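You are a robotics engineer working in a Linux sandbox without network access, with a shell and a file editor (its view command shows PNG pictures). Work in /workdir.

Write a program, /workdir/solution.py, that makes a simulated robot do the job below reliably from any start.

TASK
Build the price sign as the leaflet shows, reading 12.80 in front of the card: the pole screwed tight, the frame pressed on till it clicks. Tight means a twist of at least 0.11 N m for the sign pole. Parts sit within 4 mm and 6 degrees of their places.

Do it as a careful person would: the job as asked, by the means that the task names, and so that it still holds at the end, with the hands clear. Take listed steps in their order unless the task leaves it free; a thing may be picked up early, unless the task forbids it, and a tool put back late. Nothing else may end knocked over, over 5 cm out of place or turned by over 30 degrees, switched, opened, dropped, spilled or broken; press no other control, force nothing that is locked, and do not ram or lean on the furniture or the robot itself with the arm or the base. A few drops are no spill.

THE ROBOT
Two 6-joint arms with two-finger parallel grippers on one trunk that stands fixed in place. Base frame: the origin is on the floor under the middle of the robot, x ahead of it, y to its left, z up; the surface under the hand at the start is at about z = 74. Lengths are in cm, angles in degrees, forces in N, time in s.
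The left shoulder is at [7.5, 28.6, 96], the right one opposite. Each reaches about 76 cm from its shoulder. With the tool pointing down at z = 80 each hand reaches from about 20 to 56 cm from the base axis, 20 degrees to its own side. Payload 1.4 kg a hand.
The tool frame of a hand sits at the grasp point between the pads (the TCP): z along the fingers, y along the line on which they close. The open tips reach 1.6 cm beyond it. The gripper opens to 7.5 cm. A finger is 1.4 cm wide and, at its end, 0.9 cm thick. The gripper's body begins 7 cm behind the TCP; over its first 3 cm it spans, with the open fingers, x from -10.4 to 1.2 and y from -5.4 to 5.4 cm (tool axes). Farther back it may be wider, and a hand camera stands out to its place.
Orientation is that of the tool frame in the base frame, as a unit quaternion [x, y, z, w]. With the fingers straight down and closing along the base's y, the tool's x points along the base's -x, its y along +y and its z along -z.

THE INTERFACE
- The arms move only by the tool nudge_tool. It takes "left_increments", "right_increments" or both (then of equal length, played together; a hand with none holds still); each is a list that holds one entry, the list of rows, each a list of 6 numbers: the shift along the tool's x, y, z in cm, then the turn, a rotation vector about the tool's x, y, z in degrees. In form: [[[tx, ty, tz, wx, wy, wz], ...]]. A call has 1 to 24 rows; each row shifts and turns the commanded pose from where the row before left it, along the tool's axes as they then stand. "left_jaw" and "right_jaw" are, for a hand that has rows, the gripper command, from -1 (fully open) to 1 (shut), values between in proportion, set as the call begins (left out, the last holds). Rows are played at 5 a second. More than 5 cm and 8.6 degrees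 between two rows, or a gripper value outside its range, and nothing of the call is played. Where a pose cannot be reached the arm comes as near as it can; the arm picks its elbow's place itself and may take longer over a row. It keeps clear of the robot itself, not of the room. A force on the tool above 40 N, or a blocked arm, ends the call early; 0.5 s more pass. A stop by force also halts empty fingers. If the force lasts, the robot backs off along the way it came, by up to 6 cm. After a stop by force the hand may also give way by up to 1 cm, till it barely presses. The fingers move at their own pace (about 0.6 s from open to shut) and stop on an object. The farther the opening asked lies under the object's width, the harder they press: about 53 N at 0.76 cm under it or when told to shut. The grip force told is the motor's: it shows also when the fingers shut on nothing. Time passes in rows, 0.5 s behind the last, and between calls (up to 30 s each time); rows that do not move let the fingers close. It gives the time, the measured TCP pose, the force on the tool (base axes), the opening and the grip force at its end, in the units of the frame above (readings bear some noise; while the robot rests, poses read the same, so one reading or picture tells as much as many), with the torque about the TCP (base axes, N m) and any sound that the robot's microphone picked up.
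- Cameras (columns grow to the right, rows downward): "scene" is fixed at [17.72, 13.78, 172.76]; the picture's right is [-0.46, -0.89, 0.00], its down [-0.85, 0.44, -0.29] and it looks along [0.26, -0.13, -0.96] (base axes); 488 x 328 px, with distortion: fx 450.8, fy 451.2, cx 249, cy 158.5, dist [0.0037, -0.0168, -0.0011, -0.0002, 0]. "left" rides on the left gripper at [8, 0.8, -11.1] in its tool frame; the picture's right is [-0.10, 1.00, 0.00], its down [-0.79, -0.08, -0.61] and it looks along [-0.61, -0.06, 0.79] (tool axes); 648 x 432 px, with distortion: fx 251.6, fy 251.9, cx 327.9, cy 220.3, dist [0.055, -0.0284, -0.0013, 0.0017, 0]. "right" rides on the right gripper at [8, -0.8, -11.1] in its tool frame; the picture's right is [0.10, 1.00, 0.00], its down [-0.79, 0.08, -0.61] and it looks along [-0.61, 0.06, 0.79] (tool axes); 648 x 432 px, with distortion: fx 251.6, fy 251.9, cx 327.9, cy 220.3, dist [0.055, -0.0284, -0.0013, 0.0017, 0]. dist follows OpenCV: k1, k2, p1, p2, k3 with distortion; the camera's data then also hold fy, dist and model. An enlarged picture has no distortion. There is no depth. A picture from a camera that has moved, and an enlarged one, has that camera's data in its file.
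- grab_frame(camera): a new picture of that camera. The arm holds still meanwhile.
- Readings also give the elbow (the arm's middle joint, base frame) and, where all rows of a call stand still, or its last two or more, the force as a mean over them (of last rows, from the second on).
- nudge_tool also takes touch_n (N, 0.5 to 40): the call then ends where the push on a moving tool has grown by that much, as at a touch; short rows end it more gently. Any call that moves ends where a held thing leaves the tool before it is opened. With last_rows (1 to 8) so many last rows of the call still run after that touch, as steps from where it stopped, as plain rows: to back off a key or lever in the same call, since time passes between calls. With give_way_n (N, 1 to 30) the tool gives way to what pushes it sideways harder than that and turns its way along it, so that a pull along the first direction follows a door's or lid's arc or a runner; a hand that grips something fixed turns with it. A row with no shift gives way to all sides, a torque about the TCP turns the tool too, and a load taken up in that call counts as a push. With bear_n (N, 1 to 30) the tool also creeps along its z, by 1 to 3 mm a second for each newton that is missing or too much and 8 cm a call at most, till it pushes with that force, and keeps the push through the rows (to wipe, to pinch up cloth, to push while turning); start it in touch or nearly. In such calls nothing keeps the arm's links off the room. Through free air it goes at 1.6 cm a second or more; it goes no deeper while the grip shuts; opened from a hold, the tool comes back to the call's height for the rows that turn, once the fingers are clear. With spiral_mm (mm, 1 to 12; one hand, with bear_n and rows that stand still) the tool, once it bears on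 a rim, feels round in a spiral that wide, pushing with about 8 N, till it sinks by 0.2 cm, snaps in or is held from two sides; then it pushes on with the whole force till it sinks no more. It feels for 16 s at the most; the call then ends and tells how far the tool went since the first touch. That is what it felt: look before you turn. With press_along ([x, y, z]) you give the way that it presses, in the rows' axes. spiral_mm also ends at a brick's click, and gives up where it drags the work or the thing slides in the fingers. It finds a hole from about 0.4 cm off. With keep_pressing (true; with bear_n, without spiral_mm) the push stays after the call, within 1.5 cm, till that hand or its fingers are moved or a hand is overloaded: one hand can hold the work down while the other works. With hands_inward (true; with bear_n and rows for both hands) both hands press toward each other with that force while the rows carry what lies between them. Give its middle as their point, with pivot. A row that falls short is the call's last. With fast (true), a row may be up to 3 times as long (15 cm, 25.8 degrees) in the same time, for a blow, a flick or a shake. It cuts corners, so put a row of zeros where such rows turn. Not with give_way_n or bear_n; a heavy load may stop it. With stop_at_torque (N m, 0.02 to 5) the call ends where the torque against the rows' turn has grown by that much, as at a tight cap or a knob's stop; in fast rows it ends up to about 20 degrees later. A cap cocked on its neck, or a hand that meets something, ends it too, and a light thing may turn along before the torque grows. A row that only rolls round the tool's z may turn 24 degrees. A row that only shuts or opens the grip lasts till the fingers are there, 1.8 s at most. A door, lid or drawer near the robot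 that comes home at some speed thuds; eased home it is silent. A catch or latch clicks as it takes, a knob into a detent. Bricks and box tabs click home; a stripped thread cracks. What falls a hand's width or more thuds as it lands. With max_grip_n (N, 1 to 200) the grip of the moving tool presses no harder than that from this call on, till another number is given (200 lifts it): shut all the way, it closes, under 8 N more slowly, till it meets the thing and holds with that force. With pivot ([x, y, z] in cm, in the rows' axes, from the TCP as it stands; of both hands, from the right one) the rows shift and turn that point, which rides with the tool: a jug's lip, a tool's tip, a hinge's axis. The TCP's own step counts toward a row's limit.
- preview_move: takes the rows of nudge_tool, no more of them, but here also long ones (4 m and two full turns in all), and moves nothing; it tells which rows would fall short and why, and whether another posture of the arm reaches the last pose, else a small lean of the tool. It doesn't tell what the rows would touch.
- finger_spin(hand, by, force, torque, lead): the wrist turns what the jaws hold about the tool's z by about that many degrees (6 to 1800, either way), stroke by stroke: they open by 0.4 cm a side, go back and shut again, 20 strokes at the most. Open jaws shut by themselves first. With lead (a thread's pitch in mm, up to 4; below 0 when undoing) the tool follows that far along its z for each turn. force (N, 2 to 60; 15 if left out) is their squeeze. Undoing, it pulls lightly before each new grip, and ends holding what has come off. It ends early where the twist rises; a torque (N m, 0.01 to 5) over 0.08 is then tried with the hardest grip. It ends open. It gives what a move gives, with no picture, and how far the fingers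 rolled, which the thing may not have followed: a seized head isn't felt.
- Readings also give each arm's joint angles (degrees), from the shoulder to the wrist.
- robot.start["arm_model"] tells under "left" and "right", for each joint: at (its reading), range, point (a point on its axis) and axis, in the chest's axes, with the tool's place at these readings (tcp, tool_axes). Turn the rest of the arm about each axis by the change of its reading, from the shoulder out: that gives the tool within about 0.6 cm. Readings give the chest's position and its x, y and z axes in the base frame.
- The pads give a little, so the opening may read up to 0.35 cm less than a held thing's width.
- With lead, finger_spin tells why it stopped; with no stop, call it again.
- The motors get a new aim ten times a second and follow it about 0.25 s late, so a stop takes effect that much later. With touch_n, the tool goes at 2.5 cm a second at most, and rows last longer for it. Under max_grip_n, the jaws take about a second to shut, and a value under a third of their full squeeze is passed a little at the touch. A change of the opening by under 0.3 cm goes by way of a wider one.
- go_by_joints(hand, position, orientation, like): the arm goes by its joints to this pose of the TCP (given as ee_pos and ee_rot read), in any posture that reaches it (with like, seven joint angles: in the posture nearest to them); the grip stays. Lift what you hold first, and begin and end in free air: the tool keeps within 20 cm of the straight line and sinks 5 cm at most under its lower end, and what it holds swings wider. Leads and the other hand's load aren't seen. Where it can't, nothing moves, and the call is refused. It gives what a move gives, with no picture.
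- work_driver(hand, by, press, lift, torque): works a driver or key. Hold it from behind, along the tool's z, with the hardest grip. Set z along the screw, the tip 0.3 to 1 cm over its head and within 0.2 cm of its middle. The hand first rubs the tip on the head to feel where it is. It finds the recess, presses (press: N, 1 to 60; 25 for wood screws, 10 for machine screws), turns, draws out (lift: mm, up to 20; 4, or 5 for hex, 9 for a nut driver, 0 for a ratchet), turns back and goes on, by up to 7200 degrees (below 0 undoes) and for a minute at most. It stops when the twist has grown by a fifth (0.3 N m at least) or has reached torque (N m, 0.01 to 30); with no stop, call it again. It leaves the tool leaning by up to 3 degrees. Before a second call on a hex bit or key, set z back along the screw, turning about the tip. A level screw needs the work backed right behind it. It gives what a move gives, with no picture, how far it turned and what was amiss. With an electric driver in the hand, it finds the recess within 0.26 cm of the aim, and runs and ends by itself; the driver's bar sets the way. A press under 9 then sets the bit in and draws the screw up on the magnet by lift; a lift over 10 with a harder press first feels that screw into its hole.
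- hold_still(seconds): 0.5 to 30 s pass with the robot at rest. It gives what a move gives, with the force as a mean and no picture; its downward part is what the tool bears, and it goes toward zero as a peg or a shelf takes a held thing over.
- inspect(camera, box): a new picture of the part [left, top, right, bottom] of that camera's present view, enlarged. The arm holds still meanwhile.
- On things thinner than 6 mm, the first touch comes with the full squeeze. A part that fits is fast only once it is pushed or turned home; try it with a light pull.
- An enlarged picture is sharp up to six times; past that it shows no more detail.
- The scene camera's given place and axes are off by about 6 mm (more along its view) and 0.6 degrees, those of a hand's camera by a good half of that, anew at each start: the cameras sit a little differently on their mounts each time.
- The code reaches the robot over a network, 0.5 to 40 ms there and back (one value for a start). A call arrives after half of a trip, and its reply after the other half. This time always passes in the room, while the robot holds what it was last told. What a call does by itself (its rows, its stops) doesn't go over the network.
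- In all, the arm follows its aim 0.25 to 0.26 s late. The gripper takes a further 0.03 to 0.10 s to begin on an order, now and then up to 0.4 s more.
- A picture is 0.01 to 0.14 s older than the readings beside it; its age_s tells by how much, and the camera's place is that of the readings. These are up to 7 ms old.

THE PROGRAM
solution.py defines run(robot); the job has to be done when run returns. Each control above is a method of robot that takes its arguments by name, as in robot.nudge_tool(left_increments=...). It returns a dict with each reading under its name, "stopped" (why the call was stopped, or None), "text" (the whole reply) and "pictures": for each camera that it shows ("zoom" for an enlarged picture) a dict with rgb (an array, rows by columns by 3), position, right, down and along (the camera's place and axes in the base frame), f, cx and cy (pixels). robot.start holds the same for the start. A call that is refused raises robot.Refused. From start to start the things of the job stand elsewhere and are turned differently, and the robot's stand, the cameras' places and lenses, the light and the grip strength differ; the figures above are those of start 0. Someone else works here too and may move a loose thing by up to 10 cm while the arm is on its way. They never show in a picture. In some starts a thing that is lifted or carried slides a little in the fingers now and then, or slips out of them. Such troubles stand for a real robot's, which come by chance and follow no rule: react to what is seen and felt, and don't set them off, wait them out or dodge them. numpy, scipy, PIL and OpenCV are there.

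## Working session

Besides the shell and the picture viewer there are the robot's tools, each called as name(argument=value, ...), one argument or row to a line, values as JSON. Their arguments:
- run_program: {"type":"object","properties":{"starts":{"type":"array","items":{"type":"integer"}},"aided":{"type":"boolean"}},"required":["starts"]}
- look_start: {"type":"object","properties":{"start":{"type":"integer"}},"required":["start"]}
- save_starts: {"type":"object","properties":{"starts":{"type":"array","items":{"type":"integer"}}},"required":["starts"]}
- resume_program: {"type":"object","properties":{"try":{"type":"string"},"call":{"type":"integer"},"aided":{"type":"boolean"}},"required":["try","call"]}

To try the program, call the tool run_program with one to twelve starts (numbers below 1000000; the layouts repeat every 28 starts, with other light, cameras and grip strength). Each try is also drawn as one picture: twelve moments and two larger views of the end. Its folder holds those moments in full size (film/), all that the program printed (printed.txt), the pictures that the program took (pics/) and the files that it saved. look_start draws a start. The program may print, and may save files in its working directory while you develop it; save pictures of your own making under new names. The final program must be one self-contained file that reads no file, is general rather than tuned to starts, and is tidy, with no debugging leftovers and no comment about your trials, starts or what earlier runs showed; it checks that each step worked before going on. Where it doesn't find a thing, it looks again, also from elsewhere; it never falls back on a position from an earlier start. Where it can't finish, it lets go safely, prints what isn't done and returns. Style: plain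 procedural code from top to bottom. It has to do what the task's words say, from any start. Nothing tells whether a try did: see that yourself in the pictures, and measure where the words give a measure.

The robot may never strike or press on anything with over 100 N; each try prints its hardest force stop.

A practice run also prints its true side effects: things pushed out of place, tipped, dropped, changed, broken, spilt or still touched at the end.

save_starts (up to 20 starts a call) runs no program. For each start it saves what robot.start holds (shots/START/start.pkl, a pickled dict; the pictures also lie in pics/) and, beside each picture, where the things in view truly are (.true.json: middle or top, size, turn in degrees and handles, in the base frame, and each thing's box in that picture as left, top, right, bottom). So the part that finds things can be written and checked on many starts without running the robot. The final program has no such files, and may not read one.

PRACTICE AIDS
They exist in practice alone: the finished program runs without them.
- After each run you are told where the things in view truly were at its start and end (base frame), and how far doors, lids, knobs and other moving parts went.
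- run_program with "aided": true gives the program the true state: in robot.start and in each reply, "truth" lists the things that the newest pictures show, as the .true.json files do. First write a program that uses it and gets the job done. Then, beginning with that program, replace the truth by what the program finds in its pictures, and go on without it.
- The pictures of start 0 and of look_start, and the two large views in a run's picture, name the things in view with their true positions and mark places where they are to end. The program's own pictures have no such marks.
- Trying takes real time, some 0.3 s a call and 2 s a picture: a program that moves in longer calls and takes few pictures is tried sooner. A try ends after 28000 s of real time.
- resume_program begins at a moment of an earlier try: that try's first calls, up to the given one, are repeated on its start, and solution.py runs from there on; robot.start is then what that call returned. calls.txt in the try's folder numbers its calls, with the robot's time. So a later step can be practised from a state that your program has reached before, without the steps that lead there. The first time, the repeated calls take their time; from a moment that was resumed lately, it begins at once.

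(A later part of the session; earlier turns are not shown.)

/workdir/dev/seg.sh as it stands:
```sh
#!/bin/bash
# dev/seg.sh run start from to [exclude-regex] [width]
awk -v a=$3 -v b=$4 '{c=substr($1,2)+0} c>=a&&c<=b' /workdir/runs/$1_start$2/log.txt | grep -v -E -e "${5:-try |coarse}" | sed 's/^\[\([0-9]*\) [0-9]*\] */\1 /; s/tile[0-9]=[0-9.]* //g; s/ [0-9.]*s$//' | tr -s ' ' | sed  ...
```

```bash
cd /workdir; dev/seg.sh 038 117 172 215 "try |coarse" 130; echo; dev/seg.sh 038 120 212 282 "try |coarse" 150; echo; dev/seg.sh 038 110 217 245 "try |coarse" 130
```

```text
175 obs 40 l f252 foot=.90 frame=.80 board=.75 easel=.90 card=.62
180 obs 41 l f384 foot=.91 frame=.82 board=.77
180 in place frame ['0.80 .80', '0.82 .82']
181 down frame 2.5 [.21 -.08 .34 -.4 -.71 .23]
182 down frame 0 [.19 -.15 .31 -.4 -.71 .33]
185 obs 42 l f252 foot=.86 frame=.79 board=.78 easel=.90 card=.73
187 gap frame 2.94
190 obs 43 l f252 foot=.86 frame=.26 board=.74 pole=.55 easel=.91 card=.66
190 DROPPED frame {'left': .45, 'right': 7.5} [32.3 23.52 79.66]
190 STEP press_frame False
190 FIND AGAIN frame frame
194 obs 44 l f252 foot=.78 board=.75 pole=.73 rack=.86 easel=.87 card=.82
197 obs 45 l f252 foot=.83 frame=.58 board=.75 pole=.71 rack=.84 easel=.88 card=.79
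197 REFIT frame .58 .58 [-.06 .07 -.06 .27 -.39 .21]
200 obs 46 l f252 foot=.83 frame=.55 board=.78 pole=.73 rack=.86 easel=.87 card=.86
200 REFIT frame .55 .54 [.06 .03 . -.07 .06 .02]
204 obs 47 l f252 foot=.74 frame=.53 board=.77 pole=.77 rack=.82 easel=.86 card=.61
204 REFIT frame .53 .57 [-.03 .01 -.02 .19 -.18 -.76]
204 pick frame [-. .4 6.01] [. -.91 -.42]
207 obs 48 l f252 foot=.78 frame=.36 board=.68 pole=.61 rack=.85 easel=.92
207 REFIT frame .36 .44 [-.09 .07 -.03 -.23 .2 -1.59]
211 obs 49 l f565 foot=.51 frame=.40 board=.78
211 REFIT frame .40 .49 [-.11 -.06 .03 1.02 -.52 -.56]
211 REFIT foot .51 .52 [.04 .01 . . -. -.]
211 in place frame ['0.36 .36', '0.40 .40']
211 FIND AGAIN frame frame
214 obs 50 l f252 foot=.78 board=.78 pole=.72 rack=.84 easel=.89 card=.80

216 obs 46 l f252 foot=.88 frame=.83 board=.69 pole=.73 rack=.85
220 obs 47 l f380 foot=.84 frame=.85 board=.72 pole=.69 rack=.98
220 in place frame ['0.83 .83', '0.85 .85']
221 down frame 2.5 [.33 -.14 .89 -.73 -1.14 .23]
223 down frame 0 [.03 .01 -.08 .03 -.08 -.03]
225 obs 48 l f252 foot=.86 frame=.84 board=.73 pole=.69 rack=.89
227 gap frame 2.95
230 obs 49 l f252 foot=.88 frame=.26 board=.69 pole=.72 rack=.85
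230 DROPPED frame {'left': .47, 'right': 7.51} [45.71 9.27 78.99]
230 STEP press_frame False
230 FIND AGAIN frame frame
233 obs 50 l f252 foot=.87 board=.71 pole=.66 rack=.87 easel=.89 card=.74
236 obs 51 l f252 foot=.87 frame=.81 board=.72 pole=.56 rack=.95 easel=.85 card=.61
239 obs 52 l f252 foot=.85 frame=.81 board=.73 pole=.80 rack=.95 easel=.86 card=.54
243 obs 53 l f252 frame=.83 board=.69
243 pick frame [4.5 -.6 3.5] [.5 .87 -.]
246 obs 54 l f252 foot=.82 frame=.71 board=.79 pole=.73 rack=.84 easel=.89
252 obs 55 l f498 foot=.75 frame=.69 board=.79
252 in place frame ['0.71 .71', '0.69 .69']
253 down frame 2.5 [.12 -.14 .9 -.56 -.8 -.04]
255 down frame 0 [.13 -.02 .39 -.11 .2 -.]
260 obs 56 l f252 foot=.82 frame=.70 board=.75 pole=.73 rack=.90
264 nudge_tool {'max_grip_n': 200} | STOP stopped in row 1 (left hand): the force on the tool passed its limit at 40 N (the readings are from after th
265 gap frame 2.06
268 obs 57 l f252 foot=.82 frame=.76 board=.77 pole=.80 rack=.82 easel=.86 card=.39
271 obs 58 l f252 foot=.85 frame=.75 board=.74 pole=.44 rack=.92 easel=.88 card=.70
278 obs 59 l f252 foot=.86 frame=.67 board=.21 pole=.42 rack=.93 easel=.88 card=.72
278 REFIT board .21 .75 [-.37 -.54 . -. . -2.33]
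278 STEP press_frame False
278 pick frame [-. -1.78 6.01] [. .91 -.42]

217 obs 46 l f252 frame=.84 board=.70 easel=.91
217 STEP press_frame False
217 pick frame [-. -1.58 6.3] [. .74 -.67]
220 obs 47 l f252 frame=.86 board=.77
223 obs 48 l f490 frame=.92 board=.78
223 in place frame ['0.86 .86', '0.92 .92']
224 down frame 2.5 [.24 -.1 .9 -.28 -.76 -.3]
226 down frame 0 [-.09 .06 -.09 .29 -.16 .09]
231 obs 49 l f252 frame=.85 board=.68
235 gap frame 1.22
238 obs 50 l f252 frame=.83 board=.62
239 nudge_tool {} | STOP stopped in row 8 (left hand): the held thing left the tool; the commanded pose is now the measured one []
239 DROPPED frame {'left': .0, 'right': 7.51} [49.02 6.71 84.61]
239 STEP press_frame False
239 FIND AGAIN frame frame
242 obs 51 l f252 foot=.81 board=.53 pole=.59 rack=.85 easel=.88
242 REFIT board .53 .78 [-.51 .16 . -. . .73]
245 obs 52 l f252 foot=.90 frame=.82 board=.74 pole=.57 rack=.85 easel=.85 card=.66
```

```bash
cd /workdir && wc -l src/* dev/* && cat dev/build.sh
```

```text
      76 src/a_geom.py
     103 src/b_model.py
     131 src/c_fit.py
      56 src/d_arm.py
      73 src/e_parts.py
     216 src/f_world.py
     168 src/g_move.py
     319 src/h_find.py
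     226 src/i_steps.py
     321 src/j_job.py
      43 src/k_run.py
    5372 dev/a.png
      30 dev/aid.py
   16936 dev/b.png
      61 dev/base0.py
       3 dev/build.sh
      32 dev/bundle.py
     129 dev/c_fit_old.py
     618 dev/cal.pkl
       9 dev/ck.sh
       5 dev/ckdata.py
      14 dev/dbg.py
    1154 dev/det.pkl
       3 dev/ed.py
      24 dev/ev.py
      12 dev/glyphs.txt
      71 dev/hooks.py
      27 dev/inject.py
      19 dev/lay.py
       3 dev/lg.sh
      37 dev/lib.py
      40 dev/m1.py
       9 dev/m2.py
      61 dev/m3.py
      13 dev/m4.py
      10 dev/m5.py
       9 dev/m6.py
      10 dev/m7.py
       7 dev/m8.py
      22 dev/m9.py
   12619 dev/m_left_0.png
   12766 dev/m_left_1.png
    4514 dev/m_left_2.png
   12416 dev/m_right_0.png
   12206 dev/m_right_1.png
    4428 dev/m_right_2.png
   10436 dev/m_scene_0.png
   10294 dev/m_scene_1.png
    3445 dev/m_scene_2.png
       9 dev/mo.py
      21 dev/mont.py
       9 dev/ms.py
      14 dev/rect.py
       5 dev/run.py
       3 dev/seg.sh
      25 dev/t1.py
      18 dev/t10.py
      41 dev/t11.py
      32 dev/t12.py
      15 dev/t13.py
       9 dev/t14.py
      17 dev/t2.py
      16 dev/t20.py
       6 dev/t21.py
      23 dev/t22.py
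      32 dev/t23.py
      29 dev/t24.py
      13 dev/t25.py
      24 dev/t26.py
      11 dev/t27.py
      19 dev/t28.py
      18 dev/t29.py
      25 dev/t3.py
      12 dev/t30.py
      19 dev/t31.py
      10 dev/t32.py
       6 dev/t33.py
      18 dev/t34.py
      21 dev/t35.py
      11 dev/t36.py
      23 dev/t4.py
      10 dev/t40.py
      24 dev/t41.py
       7 dev/t42.py
      14 dev/t5.py
      29 dev/t6.py
      19 dev/t7.py
      15 dev/t8.py
       4 dev/t9.py
       8 dev/tie.py
  110280 total
#!/bin/bash
# usage: dev/build.sh [extra files...]  -> solution.py
cd /workdir; cat src/*.py "$@" > solution.py; python3 -m py_compile solution.py && wc -l solution.py
```

```bash
cd /workdir && cat src/i_steps.py
```

```text
# ---------------------------------------------------------------- gripping, entering and letting go

def raised(T, height):
    return shift(z=height) @ T


def other_than(hand):
    return "right" if hand == "left" else "left"


def squared(name, G):
    """The grip as it is once the pads have squared the thing up."""
    face = G[:3, 1] if name in ("foot", "pole") else np.round(G[:3, 1])
    return pose(G[:3, 3], turn(np.degrees(np.cross(G[:3, 1], face))) @ G[:3, :3])


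def choose(w, hand, name, grips, ends, opening):
    """Of the grips (the hand's pose in the thing's frame) and the ends (poses that the thing is to take), each
    with a handicap, the pair that suits the arm best. Gives the cost, the grip and the end."""
    chain, solids, balls = true_chain(w, hand), obstacles(w, [name]), hand_balls(opening)

    def hardship(G, poses):
        return sum(strain(chain, T @ G, solids, balls) for T in poses)

    best = (np.inf, None, None)
    for G, first in grips:
        first += 3 * sum(np.allclose(G, other) for other in w["failed"])
        first += hardship(G, [where(w, name), raised(where(w, name), 3.5)]) if first < best[0] else 0
        for poses, second in ends:
            if first + second < best[0]:
                best = min(best, (first + second + hardship(squared(name, G), poses), G, poses), key=lambda entry: entry[0])
    return best


def find_again(w, hand, name):
    """Looks for a thing, or for what it stands in, round where it was."""
    root = lineage(w, name)[-1]
    say('FIND AGAIN', name, root)
    stand_by(w, other_than(hand))
    found = root in ("foot", "frame", "board", "rack", "easel") and search(w, hand, root, middle_of(w, root), 15)
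    w["nodes"][root]["confirmed"] = found
    return found


def located(w, hand, name):
    return name in things(w) or find_again(w, hand, name)


def in_place(w, name, looks):
    """Whether a thing, and what it stands in, show where they are thought to be."""
    root = lineage(w, name)[-1]
    say('in place', name, ['%.2f %.2f' % (seen.get(name, 0), family_match(w, root, seen)) for seen in looks])
    return (max(seen.get(name, 0) for seen in looks) > 0.42 and
            max(family_match(w, root, seen) for seen in looks) > (0.45 if w["nodes"][root].get("confirmed") else 0.62))


def lose(w, name):
    say('DROPPED', name, w['gap'], where(w, name)[:3, 3])
    attach(w, name, None)
    w["nodes"][name]["lost"] = True


def holds(w, hand, name):
    """Whether the fingers still have the thing."""
    node = w["nodes"][name]
    if node["parent"] == hand and w["gap"][hand] < node["gap"] - min(0.3, 0.6 * node["gap"]):
        lose(w, name)
    return node["parent"] == hand


def pick(w, hand, name, G, width, opening):
    """Comes down on a thing and grips it. G is the hand's pose in the thing's frame; the pads square it up.
    Where the thing isn't as expected, it looks for it again."""
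    def over(height):
        return raised(where(w, name) @ G, height)

    def come_down():
        for height in (2.5, 0):
            line(w, hand, over(height))
            say('down', name, height, between(over(height), where(w, hand)))
            if settle(w, hand, over(height), 0.6, 1) > 0.9:
                return False
        settle(w, hand, over(0), 0.12, 3)
        look(w, hand)
        return norm(between(over(0), where(w, hand))[:3]) < 1 and settle(w, hand, over(0), 0.12, 3) < 0.5

    say('pick', name, G[:3, 3], G[:3, 2])
    stand_by(w, other_than(hand))
    for _ in range(3):
        goal = over(4.5)
        travel(w, hand, goal, opening)
        wide = look(w, hand)
        if norm(between(goal, over(4.5))) < 3:
            break
    settle(w, hand, over(4.5), 0.2)
    if in_place(w, name, [wide, look(w, hand, outline(w, name))]):
        if come_down():
            set_jaw(w, hand, 0, max_grip_n=200)
            set_jaw(w, hand, 0)
            say('gap', name, w['gap'][hand])
            if -0.2 < w["gap"][hand] - width < 0.3:
                T, home, G = relative(w, name, hand)[0], w["nodes"][name], squared(name, G)
                T = T @ pose(G[:3, 3], turn(np.degrees(np.cross(G[:3, 1], T[1, :3])))) @ shift(*-G[:3, 3])
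                T = shift(y=-(T @ G)[1, 3]) @ T
                add_node(w, name, hand, T, (0.15, 0.03, 0.15, 0.7, 1.5, 0.7), home["shape"], np.eye(4))
                w["nodes"][name].update(gap=w["gap"][hand], home=home)
                if home["parent"]:
                    loosen(w, lineage(w, home["parent"])[-1], (0.1, 0.1, 0, 0, 0, 0.4))
                return True
            set_jaw(w, hand, opening)
        w["failed"].append(G)
        line(w, hand, raised(where(w, hand), 5))
    find_again(w, hand, name)
    return False


def measure_grip(w, hand, name):
    """The held thing may have slid down or swung between the pads. Tries it at several places in the views of both
    hands, and takes the one that explains most edges. Gives the matches of all things in these views."""
    points = np.vstack([outline(w, name), outline(w, name) - 3 * EZ])
    views = [take_view(w, camera, points) for camera in (hand, other_than(hand))]
    looks = [observe(w, view, [other for other in things(w) if other != name]) for view in views]
    down, best = -where(w, hand)[2, :3] * (1, 0, 1), (-np.inf, 0, w)
    for depth, angle in [(depth, angle) for depth in (0, 0.8, 1.6, 2.4, 3.2) for angle in (0, -9, 9)]:
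        trial = copy_of(w)
        trial["nodes"][name]["pose"] = shift(*depth * down) @ spin(y=angle) @ w["nodes"][name]["pose"]
        loosen(trial, name, (0.3, 0, 0.3, 0, 3, 0), np.eye(4))
        for view in views:
            _observe(trial, view, [name], 0)
        shares, amounts = np.hstack([fit(view, bodies_in(trial, view, [name]), 0.01 * np.eye(6))[2:] for view in views])
        worth = (shares - 0.4 - 0.03 * bool(depth or angle)) @ amounts
        if worth > best[0]:
            best = (worth, shares @ amounts / max(amounts.sum(), 1), trial)
        if best[1] > 0.85:
            break
    say('GRIP', name, '%.2f' % best[1], between(inv(w["nodes"][name]["pose"]), inv(best[2]["nodes"][name]["pose"])))
    w.update(best[2])
    return looks


def lift(w, hand, name):
    line(w, hand, raised(where(w, hand), 5), 0.45)
    look(w, hand)
    return holds(w, hand, name)


def hand_for(w, hand, name, T):
    """The hand's pose that brings the held thing to T."""
    return T @ inv(relative(w, name, hand)[0])


def enter(w, hand, name, parent, mouth, tip=(0, 0, 0), sway=(0.4, 0.4), aside=0.0, gate=(1.2, 0)):
    """Brings the held thing's tip (a point of it) into an opening. The mouth is the thing's pose in the parent's
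    frame with the tip level with the rim. It comes down so far aside along X, and then by the gate (height, X).
    On the rim it sways along X and Y, and if that doesn't help it lifts off and aims anew."""
    def over(height, x=0.0, y=0.0):
        return hand_for(w, hand, name, where(w, parent) @ shift(x, y, height) @ mouth)

    def miss():
        return apply(relative(w, name, parent)[0], tip) - apply(mouth, tip)

    def close_look():
        look(w, other_than(hand), around(apply(where(w, name), tip), 5))
        return look(w, hand, around(apply(where(w, name), tip), 3))

    for _ in range(3):
        goal = over(3.5, aside)
        travel(w, hand, goal)
        if not holds(w, hand, name):
            return False
        looks = [look(w, hand), look(w, other_than(hand))]
        if norm(between(goal, over(3.5, aside))[:3]) < 2:
            break
    settle(w, hand, over(3.5, aside), 0.25)
    if not in_place(w, parent, looks + measure_grip(w, hand, name)):
        find_again(w, other_than(hand), parent)
        return False
    for attempt in range(6):
        x, y = 0.06 * attempt ** 0.5 * np.array([np.cos(2.4 * attempt), np.sin(2.4 * attempt)])
        settle(w, hand, over(2.2, aside), 0.2)
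        line(w, hand, over(*gate), 0.5)
        line(w, hand, over(0.45, x, y), 0.5)
        settle(w, hand, over(0.45, x, y), 0.12)
        close_look()
        settle(w, hand, over(0.3, x, y), 0.06)
        say('above', name, miss())
        line(w, hand, over(-0.7, x, y), 0.15, (0, 0, -1.5))
        say('touch', miss())
        for angle in np.radians(np.arange(90, 451, 60)):
            if miss()[2] > -0.35:
                line(w, hand, over(-0.5, sway[0] * np.cos(angle), sway[1] * np.sin(angle)), 0.15, (0, 0, -1))
        close_look()
        say('seen', miss())
        if holds(w, hand, name) and miss()[2] < -0.3 and (np.abs(miss()[:2]) < (0.4 + aside, 0.4)).all():
            return True
        line(w, hand, raised(where(w, hand), 2.2 - miss()[2]), 0.4)
        if not holds(w, hand, name):
            return False
        measure_grip(w, hand, name)
    return False


def let_go(w, hand, name, parent, opening, spread):
    """Takes the push off, opens the fingers and rises."""
    line(w, hand, where(w, hand))
    attach(w, name, parent, spread)
    set_jaw(w, hand, opening)
    line(w, hand, raised(where(w, hand), 4.5), 0.7)


def put_back(w, hand):
    """Sets what the hand still holds down where it came from."""
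    for name in [name for name in held_by(w, hand) if holds(w, hand, name)]:
        home = w["nodes"][name]["home"]

        def over(height):
            return hand_for(w, hand, name, raised(where(w, home["parent"]) @ home["pose"], height))

        line(w, hand, raised(where(w, hand), 3), 0.4)
        travel(w, hand, over(3.5))
        look(w, hand)
        settle(w, hand, over(2))
        line(w, hand, over(0), 0.3, (0, 0, -1))
        let_go(w, hand, name, home["parent"], w["gap"][hand] + 2, (0.1, 0.1, 0.3, 2, 2, 2))
```

```bash
cd /workdir && cat src/j_job.py src/k_run.py
```

```text
# ---------------------------------------------------------------- the job

POLE_GRIP, BAR_GRIP, TILE_GRIP, CARD_GRIP = 7.7, 3.9, 5.2, 11.0


def sheet(w, k):
    """The four tiles and the card in their order: the thing, its grips, the place of its leading corner on the
    frame's top, its tilt as it enters, and how far inside the pocket's end that corner comes down."""
    if k < 4:
        grips = [(pointing((0, 0, TILE_GRIP), 180, lean), abs(lean - 30) / 100) for lean in (30, 22, 37, 45, 52, 60)]
        return w["tiles"][k], grips, (POCKETS[k], POCKET_Y, BAR_TOP), TILE, 10, 0.3
    grips = [(pointing((x, 0, CARD_GRIP), 180 - askew, lean), abs(lean - 40) / 100 + askew / 8 + (6 - x) / 20)
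             for askew in (0, 7, 13, 19) for x in (6, 3) for lean in (40, 50, 60)]
    return "card", grips, (0, SLOT_Y, BAR_TOP), CARD, 4, 0.6


def tipped(place, size, tilt):
    """A sheet with its leading corner where it is when the sheet stands at that place, tipped about that corner."""
    return shift(*place) @ shift(size[0] / 2) @ spin(y=tilt) @ shift(-size[0] / 2)


def choose_for_sheet(w, k, frame):
    name, grips, place, size, tilt, _ = sheet(w, k)
    ends = [raised(frame @ tipped(place, size, tilt), 2.8), raised(frame @ shift(*place), POCKET_FLOOR - BAR_TOP)]
    return choose(w, "right", name, grips, [(ends, 0)], 2.6)


def work_spot(w):
    """The place for the foot, near where it is, at which both arms can do all their work on the sign."""
    left, here, solids = true_chain(w, "left"), where(w, "foot")[:3, 3], obstacles(w, ["foot"])[1:]
    rim = np.array([(FOOT_RADIUS * np.cos(a), FOOT_RADIUS * np.sin(a), 1) for a in np.arange(0, 6.3, 0.2)])

    def hardships(spot):
        yield 2 * max(0, 1.2 - min(clearance(solids, rim + here + t * (spot - here), 0) for t in (0.4, 0.7, 1)))
        heading = bearing(w, "left", spot)
        far = spot + apply(spin(z=heading), 1.2 * EX)
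        yield strain(left, pointing(far + 18 * EZ, -90))
        for angle in (-95, -45, 0, 95):
            yield strain(left, pointing(far + 10 * EZ, heading + angle))
        trial, frame = copy_of(w), stand(*(spot + (BOSS_TOP + POLE_SHOULDER) * EZ), -90)
        add_node(trial, "frame", None, shift(y=-0.5) @ frame, FIXED, frame_shape())
        for k in range(4):
            yield choose_for_sheet(trial, k, shift(*apply(spin(z=bearing(w, "right", spot)), 1.2 * EX)) @ frame)[0]
            del trial["nodes"][w["tiles"][k]]

    best = (np.inf, here)
    for move in sorted(((x, y, 0) for x in range(-16, 7, 2) for y in range(-8, 9, 2)), key=norm):
        cost = 0.1 * norm(move) + 1.4 * any(move)
        for hardship in hardships(here + move) if cost < best[0] else ():
            cost += min(hardship, 20)
            if cost > best[0]:
                break
        best = min(best, (cost, here + move), key=lambda entry: entry[0])
    say('spot', '%.1f' % best[0], best[1] - here)
    return best[1]


def place_foot(w):
    """Lifts the foot by its stud to where both arms reach it, if it isn't there."""
    hand = "left"
    if not located(w, hand, "foot"):
        return False
    spot, foot = work_spot(w), where(w, "foot")
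    if norm(spot - foot[:3, 3]) < 1.5:
        return True
    heading = bearing(w, hand, foot[:3, 3]) - yaw_of(foot)
    grips = [(pointing((0, 0, 2.65), heading, lean) @ shift(z=-1.2), lean / 60) for lean in (0, 12, 24, 36)]
    end, weight = stand(*spot, yaw_of(foot)), (0, 0, 9)
    if not pick(w, hand, "foot", choose(w, hand, "foot", grips, [([end], 0)], 3)[1], 0.73, 3):
        return False
    line(w, hand, raised(where(w, hand), 0.6), 0.3, weight)
    line(w, hand, hand_for(w, hand, "foot", raised(end, 0.6)), 0.5, weight)
    line(w, hand, raised(where(w, hand), TABLE - where(w, "foot")[2, 3]), 0.3)
    let_go(w, hand, "foot", None, 3, FIXED)
    set_down(w, "foot", stand(*where(w, "foot")[:2, 3], TABLE, -90))
    if vantage(w, hand, where(w, "foot")[:3, 3], 0, 16)[1].get("foot", 0) < 0.6:
        find_again(w, hand, "foot")
        return False
    say('foot off', where(w, "foot")[:3, 3] - spot)
    return norm(where(w, "foot")[:3, 3] - spot) < 1.5


def leaning(w, hand, name):
    return relative(w, name, hand)[0][2, 2] > -0.97


def turned_about(T, centre, angle):
    return stand(*centre, angle) @ shift(*-centre) @ T


def twist_tight(w, hand):
    """Turns the gripped pole by one stroke, bearing down so that the foot stays. Tells whether it is tight."""
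    start, centre, press = where(w, hand), where(w, "foot")[:3, 3], (0, 0, -18)
    line(w, hand, start, 1, press)
    for angle in (-95, -190):
        if line(w, hand, turned_about(start, centre, angle), 1.5, press, stop_at_torque=0.2)["stopped"]:
            start = where(w, hand)
            line(w, hand, start, 1, press)
            twist = line(w, hand, turned_about(start, centre, -4), 0.5, press)[hand + "_wrist_torque"][2]
            say('twist', twist)
            return twist > 0.25
    return False


def start_pole(w):
    """Takes the pole off its peg and sets it on the stud."""
    hand = "left"
    if not located(w, "right", "foot"):
        return False
    if not holds(w, hand, "pole"):
        if not located(w, hand, "pole"):
            return False
        pole = where(w, "pole")
        heading = bearing(w, hand, pole[:3, 3]) - yaw_of(pole)
        grips = [(pointing((0, 0, POLE_GRIP), heading + angle), abs(angle - 60 * (pole[0, 3] < 30)) / 300)
                 for angle in (0, 30, 60, 90, -40)]
        grips += [(pointing((0, 0, POLE_GRIP), heading, lean), 1.5 + lean / 60) for lean in (20, 35)]
        if not (pick(w, hand, "pole", choose(w, hand, "pole", grips, [([], 0)], 4.5)[1], 2.1, 4.5)
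                and lift(w, hand, "pole")):
            return False
    heading = bearing(w, hand, where(w, "foot")[:3, 3]) + (0 if leaning(w, hand, "pole") else 95)
    held = inv(where(w, "foot")) @ pointing((0, 0, 0), heading) @ relative(w, "pole", hand)[0]
    return enter(w, hand, "pole", "foot", stand(0, 0, STUD_TOP, yaw_of(held)))


def screw_pole(w):
    """Screws the pole down, stroke by stroke, till it is tight."""
    hand = "left"

    def grip_at(angle):
        centre = apply(where(w, "foot"), (BOSS_TOP + 0.2 + POLE_GRIP) * EZ)
        return pointing(centre, bearing(w, hand, centre) + angle)

    if w["nodes"]["pole"]["parent"] == "foot":
        if not located(w, hand, "foot"):
            return False
        travel(w, hand, raised(grip_at(0), 5), 3.6)
        look(w, hand)
    elif not start_pole(w):
        return False
    elif leaning(w, hand, "pole"):
        line(w, hand, where(w, hand))
        set_jaw(w, hand, 3.6)
    add_node(w, "pole", "foot", shift(z=BOSS_TOP + 0.2), (0.02, 0.02, 0.2, 0.3, 0.3, 0), pole_shape())
    for _ in range(9):
        if w["gap"][hand] > 3:
            line(w, hand, grip_at(0), 2)
            line(w, hand, grip_at(95), 2)
            look(w, hand)
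            settle(w, hand, grip_at(95), 0.1)
            set_jaw(w, hand, 0)
        gripped = w["gap"][hand] > 0.5
        tight = gripped and twist_tight(w, hand)
        line(w, hand, where(w, hand))
        set_jaw(w, hand, 3.6)
        loosen(w, "foot", (0.1, 0.1, 0, 0, 0, 0))
        if tight or not gripped:
            break
    line(w, hand, raised(where(w, hand), 5))
    if not gripped:
        lose(w, "pole")
    if not tight:
        return False
    add_node(w, "pole", "foot", shift(z=BOSS_TOP), (0.02, 0.02, 0.05, 0.2, 0.2, 0), pole_shape())
    return in_place(w, "pole", [look(w, hand), look(w, "right", outline(w, "pole"))]) or find_again(w, hand, "pole")


def lay_on_board(w, hand):
    """Lays the lying frame along the peg board, where the hand can get at its decimal point."""
    down = -90 * np.sign(where(w, "frame")[2, 1])
    grips = [(shift(0, 0, 3.5) @ spin(x=down) @ pointing((x, 0, 0.6), heading, lean), lean / 60)
             for x in (-4.5, 4.5) for heading in (0, 180) for lean in (0, 15, 30)]
    ends = [([where(w, "board") @ spin(z=yaw) @ shift(0, 2.7 * np.sign(down), BOARD[2] + 1.5) @ spin(x=-down)
              @ shift(z=-3.5)], 0) for yaw in (90, -90)]
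    _, G, (end,) = choose(w, hand, "frame", grips, ends, 4.5)
    if pick(w, hand, "frame", G, 2.0, 4.5) and lift(w, hand, "frame"):
        travel(w, hand, hand_for(w, hand, "frame", raised(end, 3)))
        look(w, hand)
        settle(w, hand, hand_for(w, hand, "frame", raised(end, 3)), 0.2)
        line(w, hand, hand_for(w, hand, "frame", end), 0.4, (0, 0, -1))
        let_go(w, hand, "frame", None, 4.5, (0.3, 0.2, 0.3, 2, 2, 2))
        look(w, hand)


def bar_grips():
    return [(pointing((0, 0, BAR_GRIP), 0), 0), (pointing((0, 0, BAR_GRIP), 180), 1)]


def choose_for_frame(w, hand):
    """An upright frame is taken by its bar, or with a leaning hand by its decimal point where the bar is out of
    reach. A lying one is taken by its decimal point, with the hand leaning one way before and the other way after."""
    def by_point(heading, lean):
        return pointing((0, POCKET_Y, 5.5), heading, lean) @ shift(z=-1.2)

    ends = [([where(w, "pole") @ stand(0, 0, z, yaw) for z in (POLE_SHOULDER, POLE_TOP + 2.8)],
             bool(yaw) + abs(yaw) / 180) for yaw in sorted(range(-180, 180, 15), key=abs)]
    if where(w, "frame")[2, 2] < 0.7:
        heading = -90 * np.sign(where(w, "frame")[2, 1])
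        grips = [(by_point(heading * np.sign(lean), lean), 0) for lean in (-48, -40, 50, 58, 65)]
        return choose(w, hand, "frame", grips, ends, 3.2)
    grips = bar_grips() + [(pointing((0, 0, BAR_GRIP), heading, 20), 2) for heading in (0, 180)]
    grips += [(by_point(heading, lean), 2 + lean / 100) for heading in (90, -90) for lean in (22, 35, 48)]
    return choose(w, hand, "frame", grips, ends, 5.5)


def start_frame(w):
    """Sets the frame on the pole's pin, facing the robot if the wrist allows."""
    hand = "left"
    if not located(w, "right", "foot"):
        return False
    if not holds(w, hand, "frame"):
        if not located(w, hand, "frame"):
            return False
        cost, G, w["frame end"] = choose_for_frame(w, hand)
        if cost > 8 and where(w, "frame")[2, 2] < 0.7:
            lay_on_board(w, hand)
            return False
        width, opening = (1.3, 3.2) if abs(G[0, 1]) > 0.7 else (2.95, 5.5)
        if not (pick(w, hand, "frame", G, width, opening) and lift(w, hand, "frame")):
            return False
    mouth = stand(0, 0, POLE_TOP, yaw_of(inv(where(w, "pole")) @ w["frame end"][0]))
    return enter(w, hand, "frame", "pole", mouth)


def press_frame(w):
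    """Turns the frame on the pin till it faces the robot, gripping anew as needed, and presses it home."""
    hand, chain = "left", true_chain(w, "left")

    def on_pin(yaw, height=POLE_SHOULDER + 0.6):
        return where(w, "pole") @ stand(0, 0, height, yaw)

    def yaw_now():
        return yaw_of(relative(w, "frame", "pole")[0])

    def stroke(G):
        """The yaws through which that grip can turn the frame toward its goal."""
        goal = 0 if yaw_now() > -70 else -360
        yaws = np.linspace(yaw_now(), goal, int(abs(goal - yaw_now()) / 12) + 2)
        return yaws[:np.argmax([strain(chain, on_pin(yaw) @ G) > 1.5 for yaw in yaws] + [True])]

    def release():
        loosen(w, "foot", (0.2, 0.2, 0, 0, 0, 0))
        let_go(w, hand, "frame", "pole", w["gap"][hand] + 2.2, (0.1, 0.1, 0.35, 1.5, 1.5, 2))
        insist(w, "frame", "pole", stand(0, 0, POLE_SHOULDER, yaw_now()), (0.05, 0.05, 9, 1, 1, 90))
        if not in_place(w, "frame", [look(w, hand), look(w, hand, outline(w, "frame")), look(w, "right")]):
            lose(w, "frame")
        return "frame" in things(w)

    if not (located(w, hand, "foot") if w["nodes"]["frame"]["parent"] == "pole" else start_frame(w)):
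        return False
    for _ in range(4):
        if holds(w, hand, "frame"):
            if abs(yaw_now()) < 5 and not leaning(w, hand, "frame"):
                break
            line(w, hand, hand_for(w, hand, "frame", on_pin(yaw_now())), 0.15)
            if not release():
                return False
        G = max((G for G, _ in bar_grips()), key=lambda G: len(stroke(G)))
        if not pick(w, hand, "frame", G, 2.95, 5.5):
            return False
        say('stroke', stroke(G))
        for yaw in stroke(G)[1:]:
            line(w, hand, hand_for(w, hand, "frame", on_pin(yaw)), 1.5)
    else:
        return False
    for force in (6, 11, 16, 22):
        line(w, hand, hand_for(w, hand, "frame", on_pin(0, POLE_SHOULDER)), 0.15, (0, 0, -force))
        say('press', force, relative(w, "frame", "pole")[0][:3, 3], w["heard"])
        if "snap" in w["heard"] and force > 10:
            break
    seen = release()
    show_in(w, 'frame', 'pole')
    return seen and abs(yaw_now()) < 4 and relative(w, "frame", "pole")[0][2, 3] < POLE_SHOULDER + 0.3


def fit_sheet(w, k):
    """Puts a tile or the card into its pocket in the frame, one corner first, and sets the frame straight by it."""
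    hand, (name, _, place, size, tilt, inset) = "right", sheet(w, k)

    def press(depth, angle, push):
        T = where(w, "frame") @ raised(tipped(place, size, angle), -depth)
        line(w, hand, hand_for(w, hand, name, T), 0.25, where(w, "frame")[:3, :3] @ push)

    def standing_proud():
        return relative(w, name, "frame")[0][2, 3] - POCKET_FLOOR

    if not located(w, "left", "foot"):
        return False
    if not holds(w, hand, name):
        if not (located(w, hand, name) and pick(w, hand, name, choose_for_sheet(w, k, where(w, "frame"))[1], size[1], 2.6)
                and lift(w, hand, name)):
            return False
    stand_by(w, "left")
    loosen(w, "frame", (0.05, 0.05, 0.02, 0.2, 0.2, 0.5))
    mouth = shift(-inset) @ tipped(place, size, tilt)
    gate = (1.9, 0) if k == 1 else (0.8, inset + 0.2)  # past the decimal point, which follows the second tile
    if not enter(w, hand, name, "frame", mouth, (size[0] / 2, 0, 0), (0.03, 0.4), inset + 0.2, gate):
        return False
    press(0.65, tilt, (1.7, 0, -0.5))
    press(0.7, 0, (1.7, 0, -1.5))
    for push in ((0, 0, -3), (2.2, 0, -2), (-2.2, 0, -2), (0, 1.2, -4), (0, -1.2, -4), (0, 0, -7)):
        press(1.7, 0, push)
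        show_in(w, name, 'frame')
        if standing_proud() < 0.25:
            break
    else:
        return False
    askew = yaw_of(relative(w, "frame", "pole")[0])
    if abs(askew) > 2.5:
        say('SQUARING', askew)
        before = relative(w, name, "frame")[0]
        line(w, hand, turned_about(where(w, hand), where(w, "frame")[:3, 3], -askew), 0.3, (0, 0, -2))
        loosen(w, "frame", (0, 0, 0, 0, 0, abs(askew)))
        insist(w, name, "frame", before, (9, 9, 9, 90, 90, 1))
    let_go(w, hand, name, "frame", 2.2, (0.1, 0.1, 0.3, 2, 2, 1))
    insist(w, name, "frame", shift(*place[:2], POCKET_FLOOR), (0.1, 0.05, 9, 90, 90, 90))
    seen = [look(w, "left", outline(w, name)), look(w, hand)]
    show_in(w, name, 'frame')
    return max(matches.get(name, 0) for matches in seen) > 0.42 and standing_proud() < 0.35


def check_sign(w):
    """With the hands clear, sees that the frame faces the robot and that every sheet stands in its place."""
    for hand in HANDS:
        stand_by(w, hand)
    looks = []
    for hand in HANDS:
        looks += [look(w, hand), look(w, hand, around(apply(where(w, "frame"), 7 * EZ), 9))]
    for k in range(5):
        name, _, place = sheet(w, k)[:3]
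        off = relative(w, name, "frame")[0][:3, 3] - (*place[:2], POCKET_FLOOR)
        say('CHECK', name, off, max(seen.get(name, 0) for seen in looks))
        if off[2] > 0.4 or norm(off[:2]) > 0.6 or not in_place(w, name, looks):
            return False
    say('CHECK yaw', yaw_of(where(w, "frame")))
    return abs(yaw_of(where(w, "frame")) + 90) < 6


def attempt(w, step, *arguments):
    """Runs a step. After a refused call the arms start again from where they are."""
    try:
        done = step(w, *arguments)
    except w["robot"].Refused as refusal:
        print("Refused:", refusal)
        done = False
        for hand in HANDS:
            rest(w, hand)
    say('STEP', step.__name__, *arguments, done)
    return done


def run(robot):
    w = new_world(robot)
    steps = [("finding the parts", survey), ("foot", place_foot), ("pole", screw_pole), ("frame", press_frame),
             ("tile 1", fit_sheet, 0), ("tile 2", fit_sheet, 1), ("tile 8", fit_sheet, 2), ("tile 0", fit_sheet, 3),
             ("card", fit_sheet, 4), ("final check", check_sign)]
    while steps and any(attempt(w, *steps[0][1:]) for _ in range(5)):
        steps.pop(0)
    for hand in HANDS:
        attempt(w, put_back, hand)
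        attempt(w, stand_by, hand)
    print("Not done: " + ", ".join(step[0] for step in steps) if steps else "The sign is built.")
```

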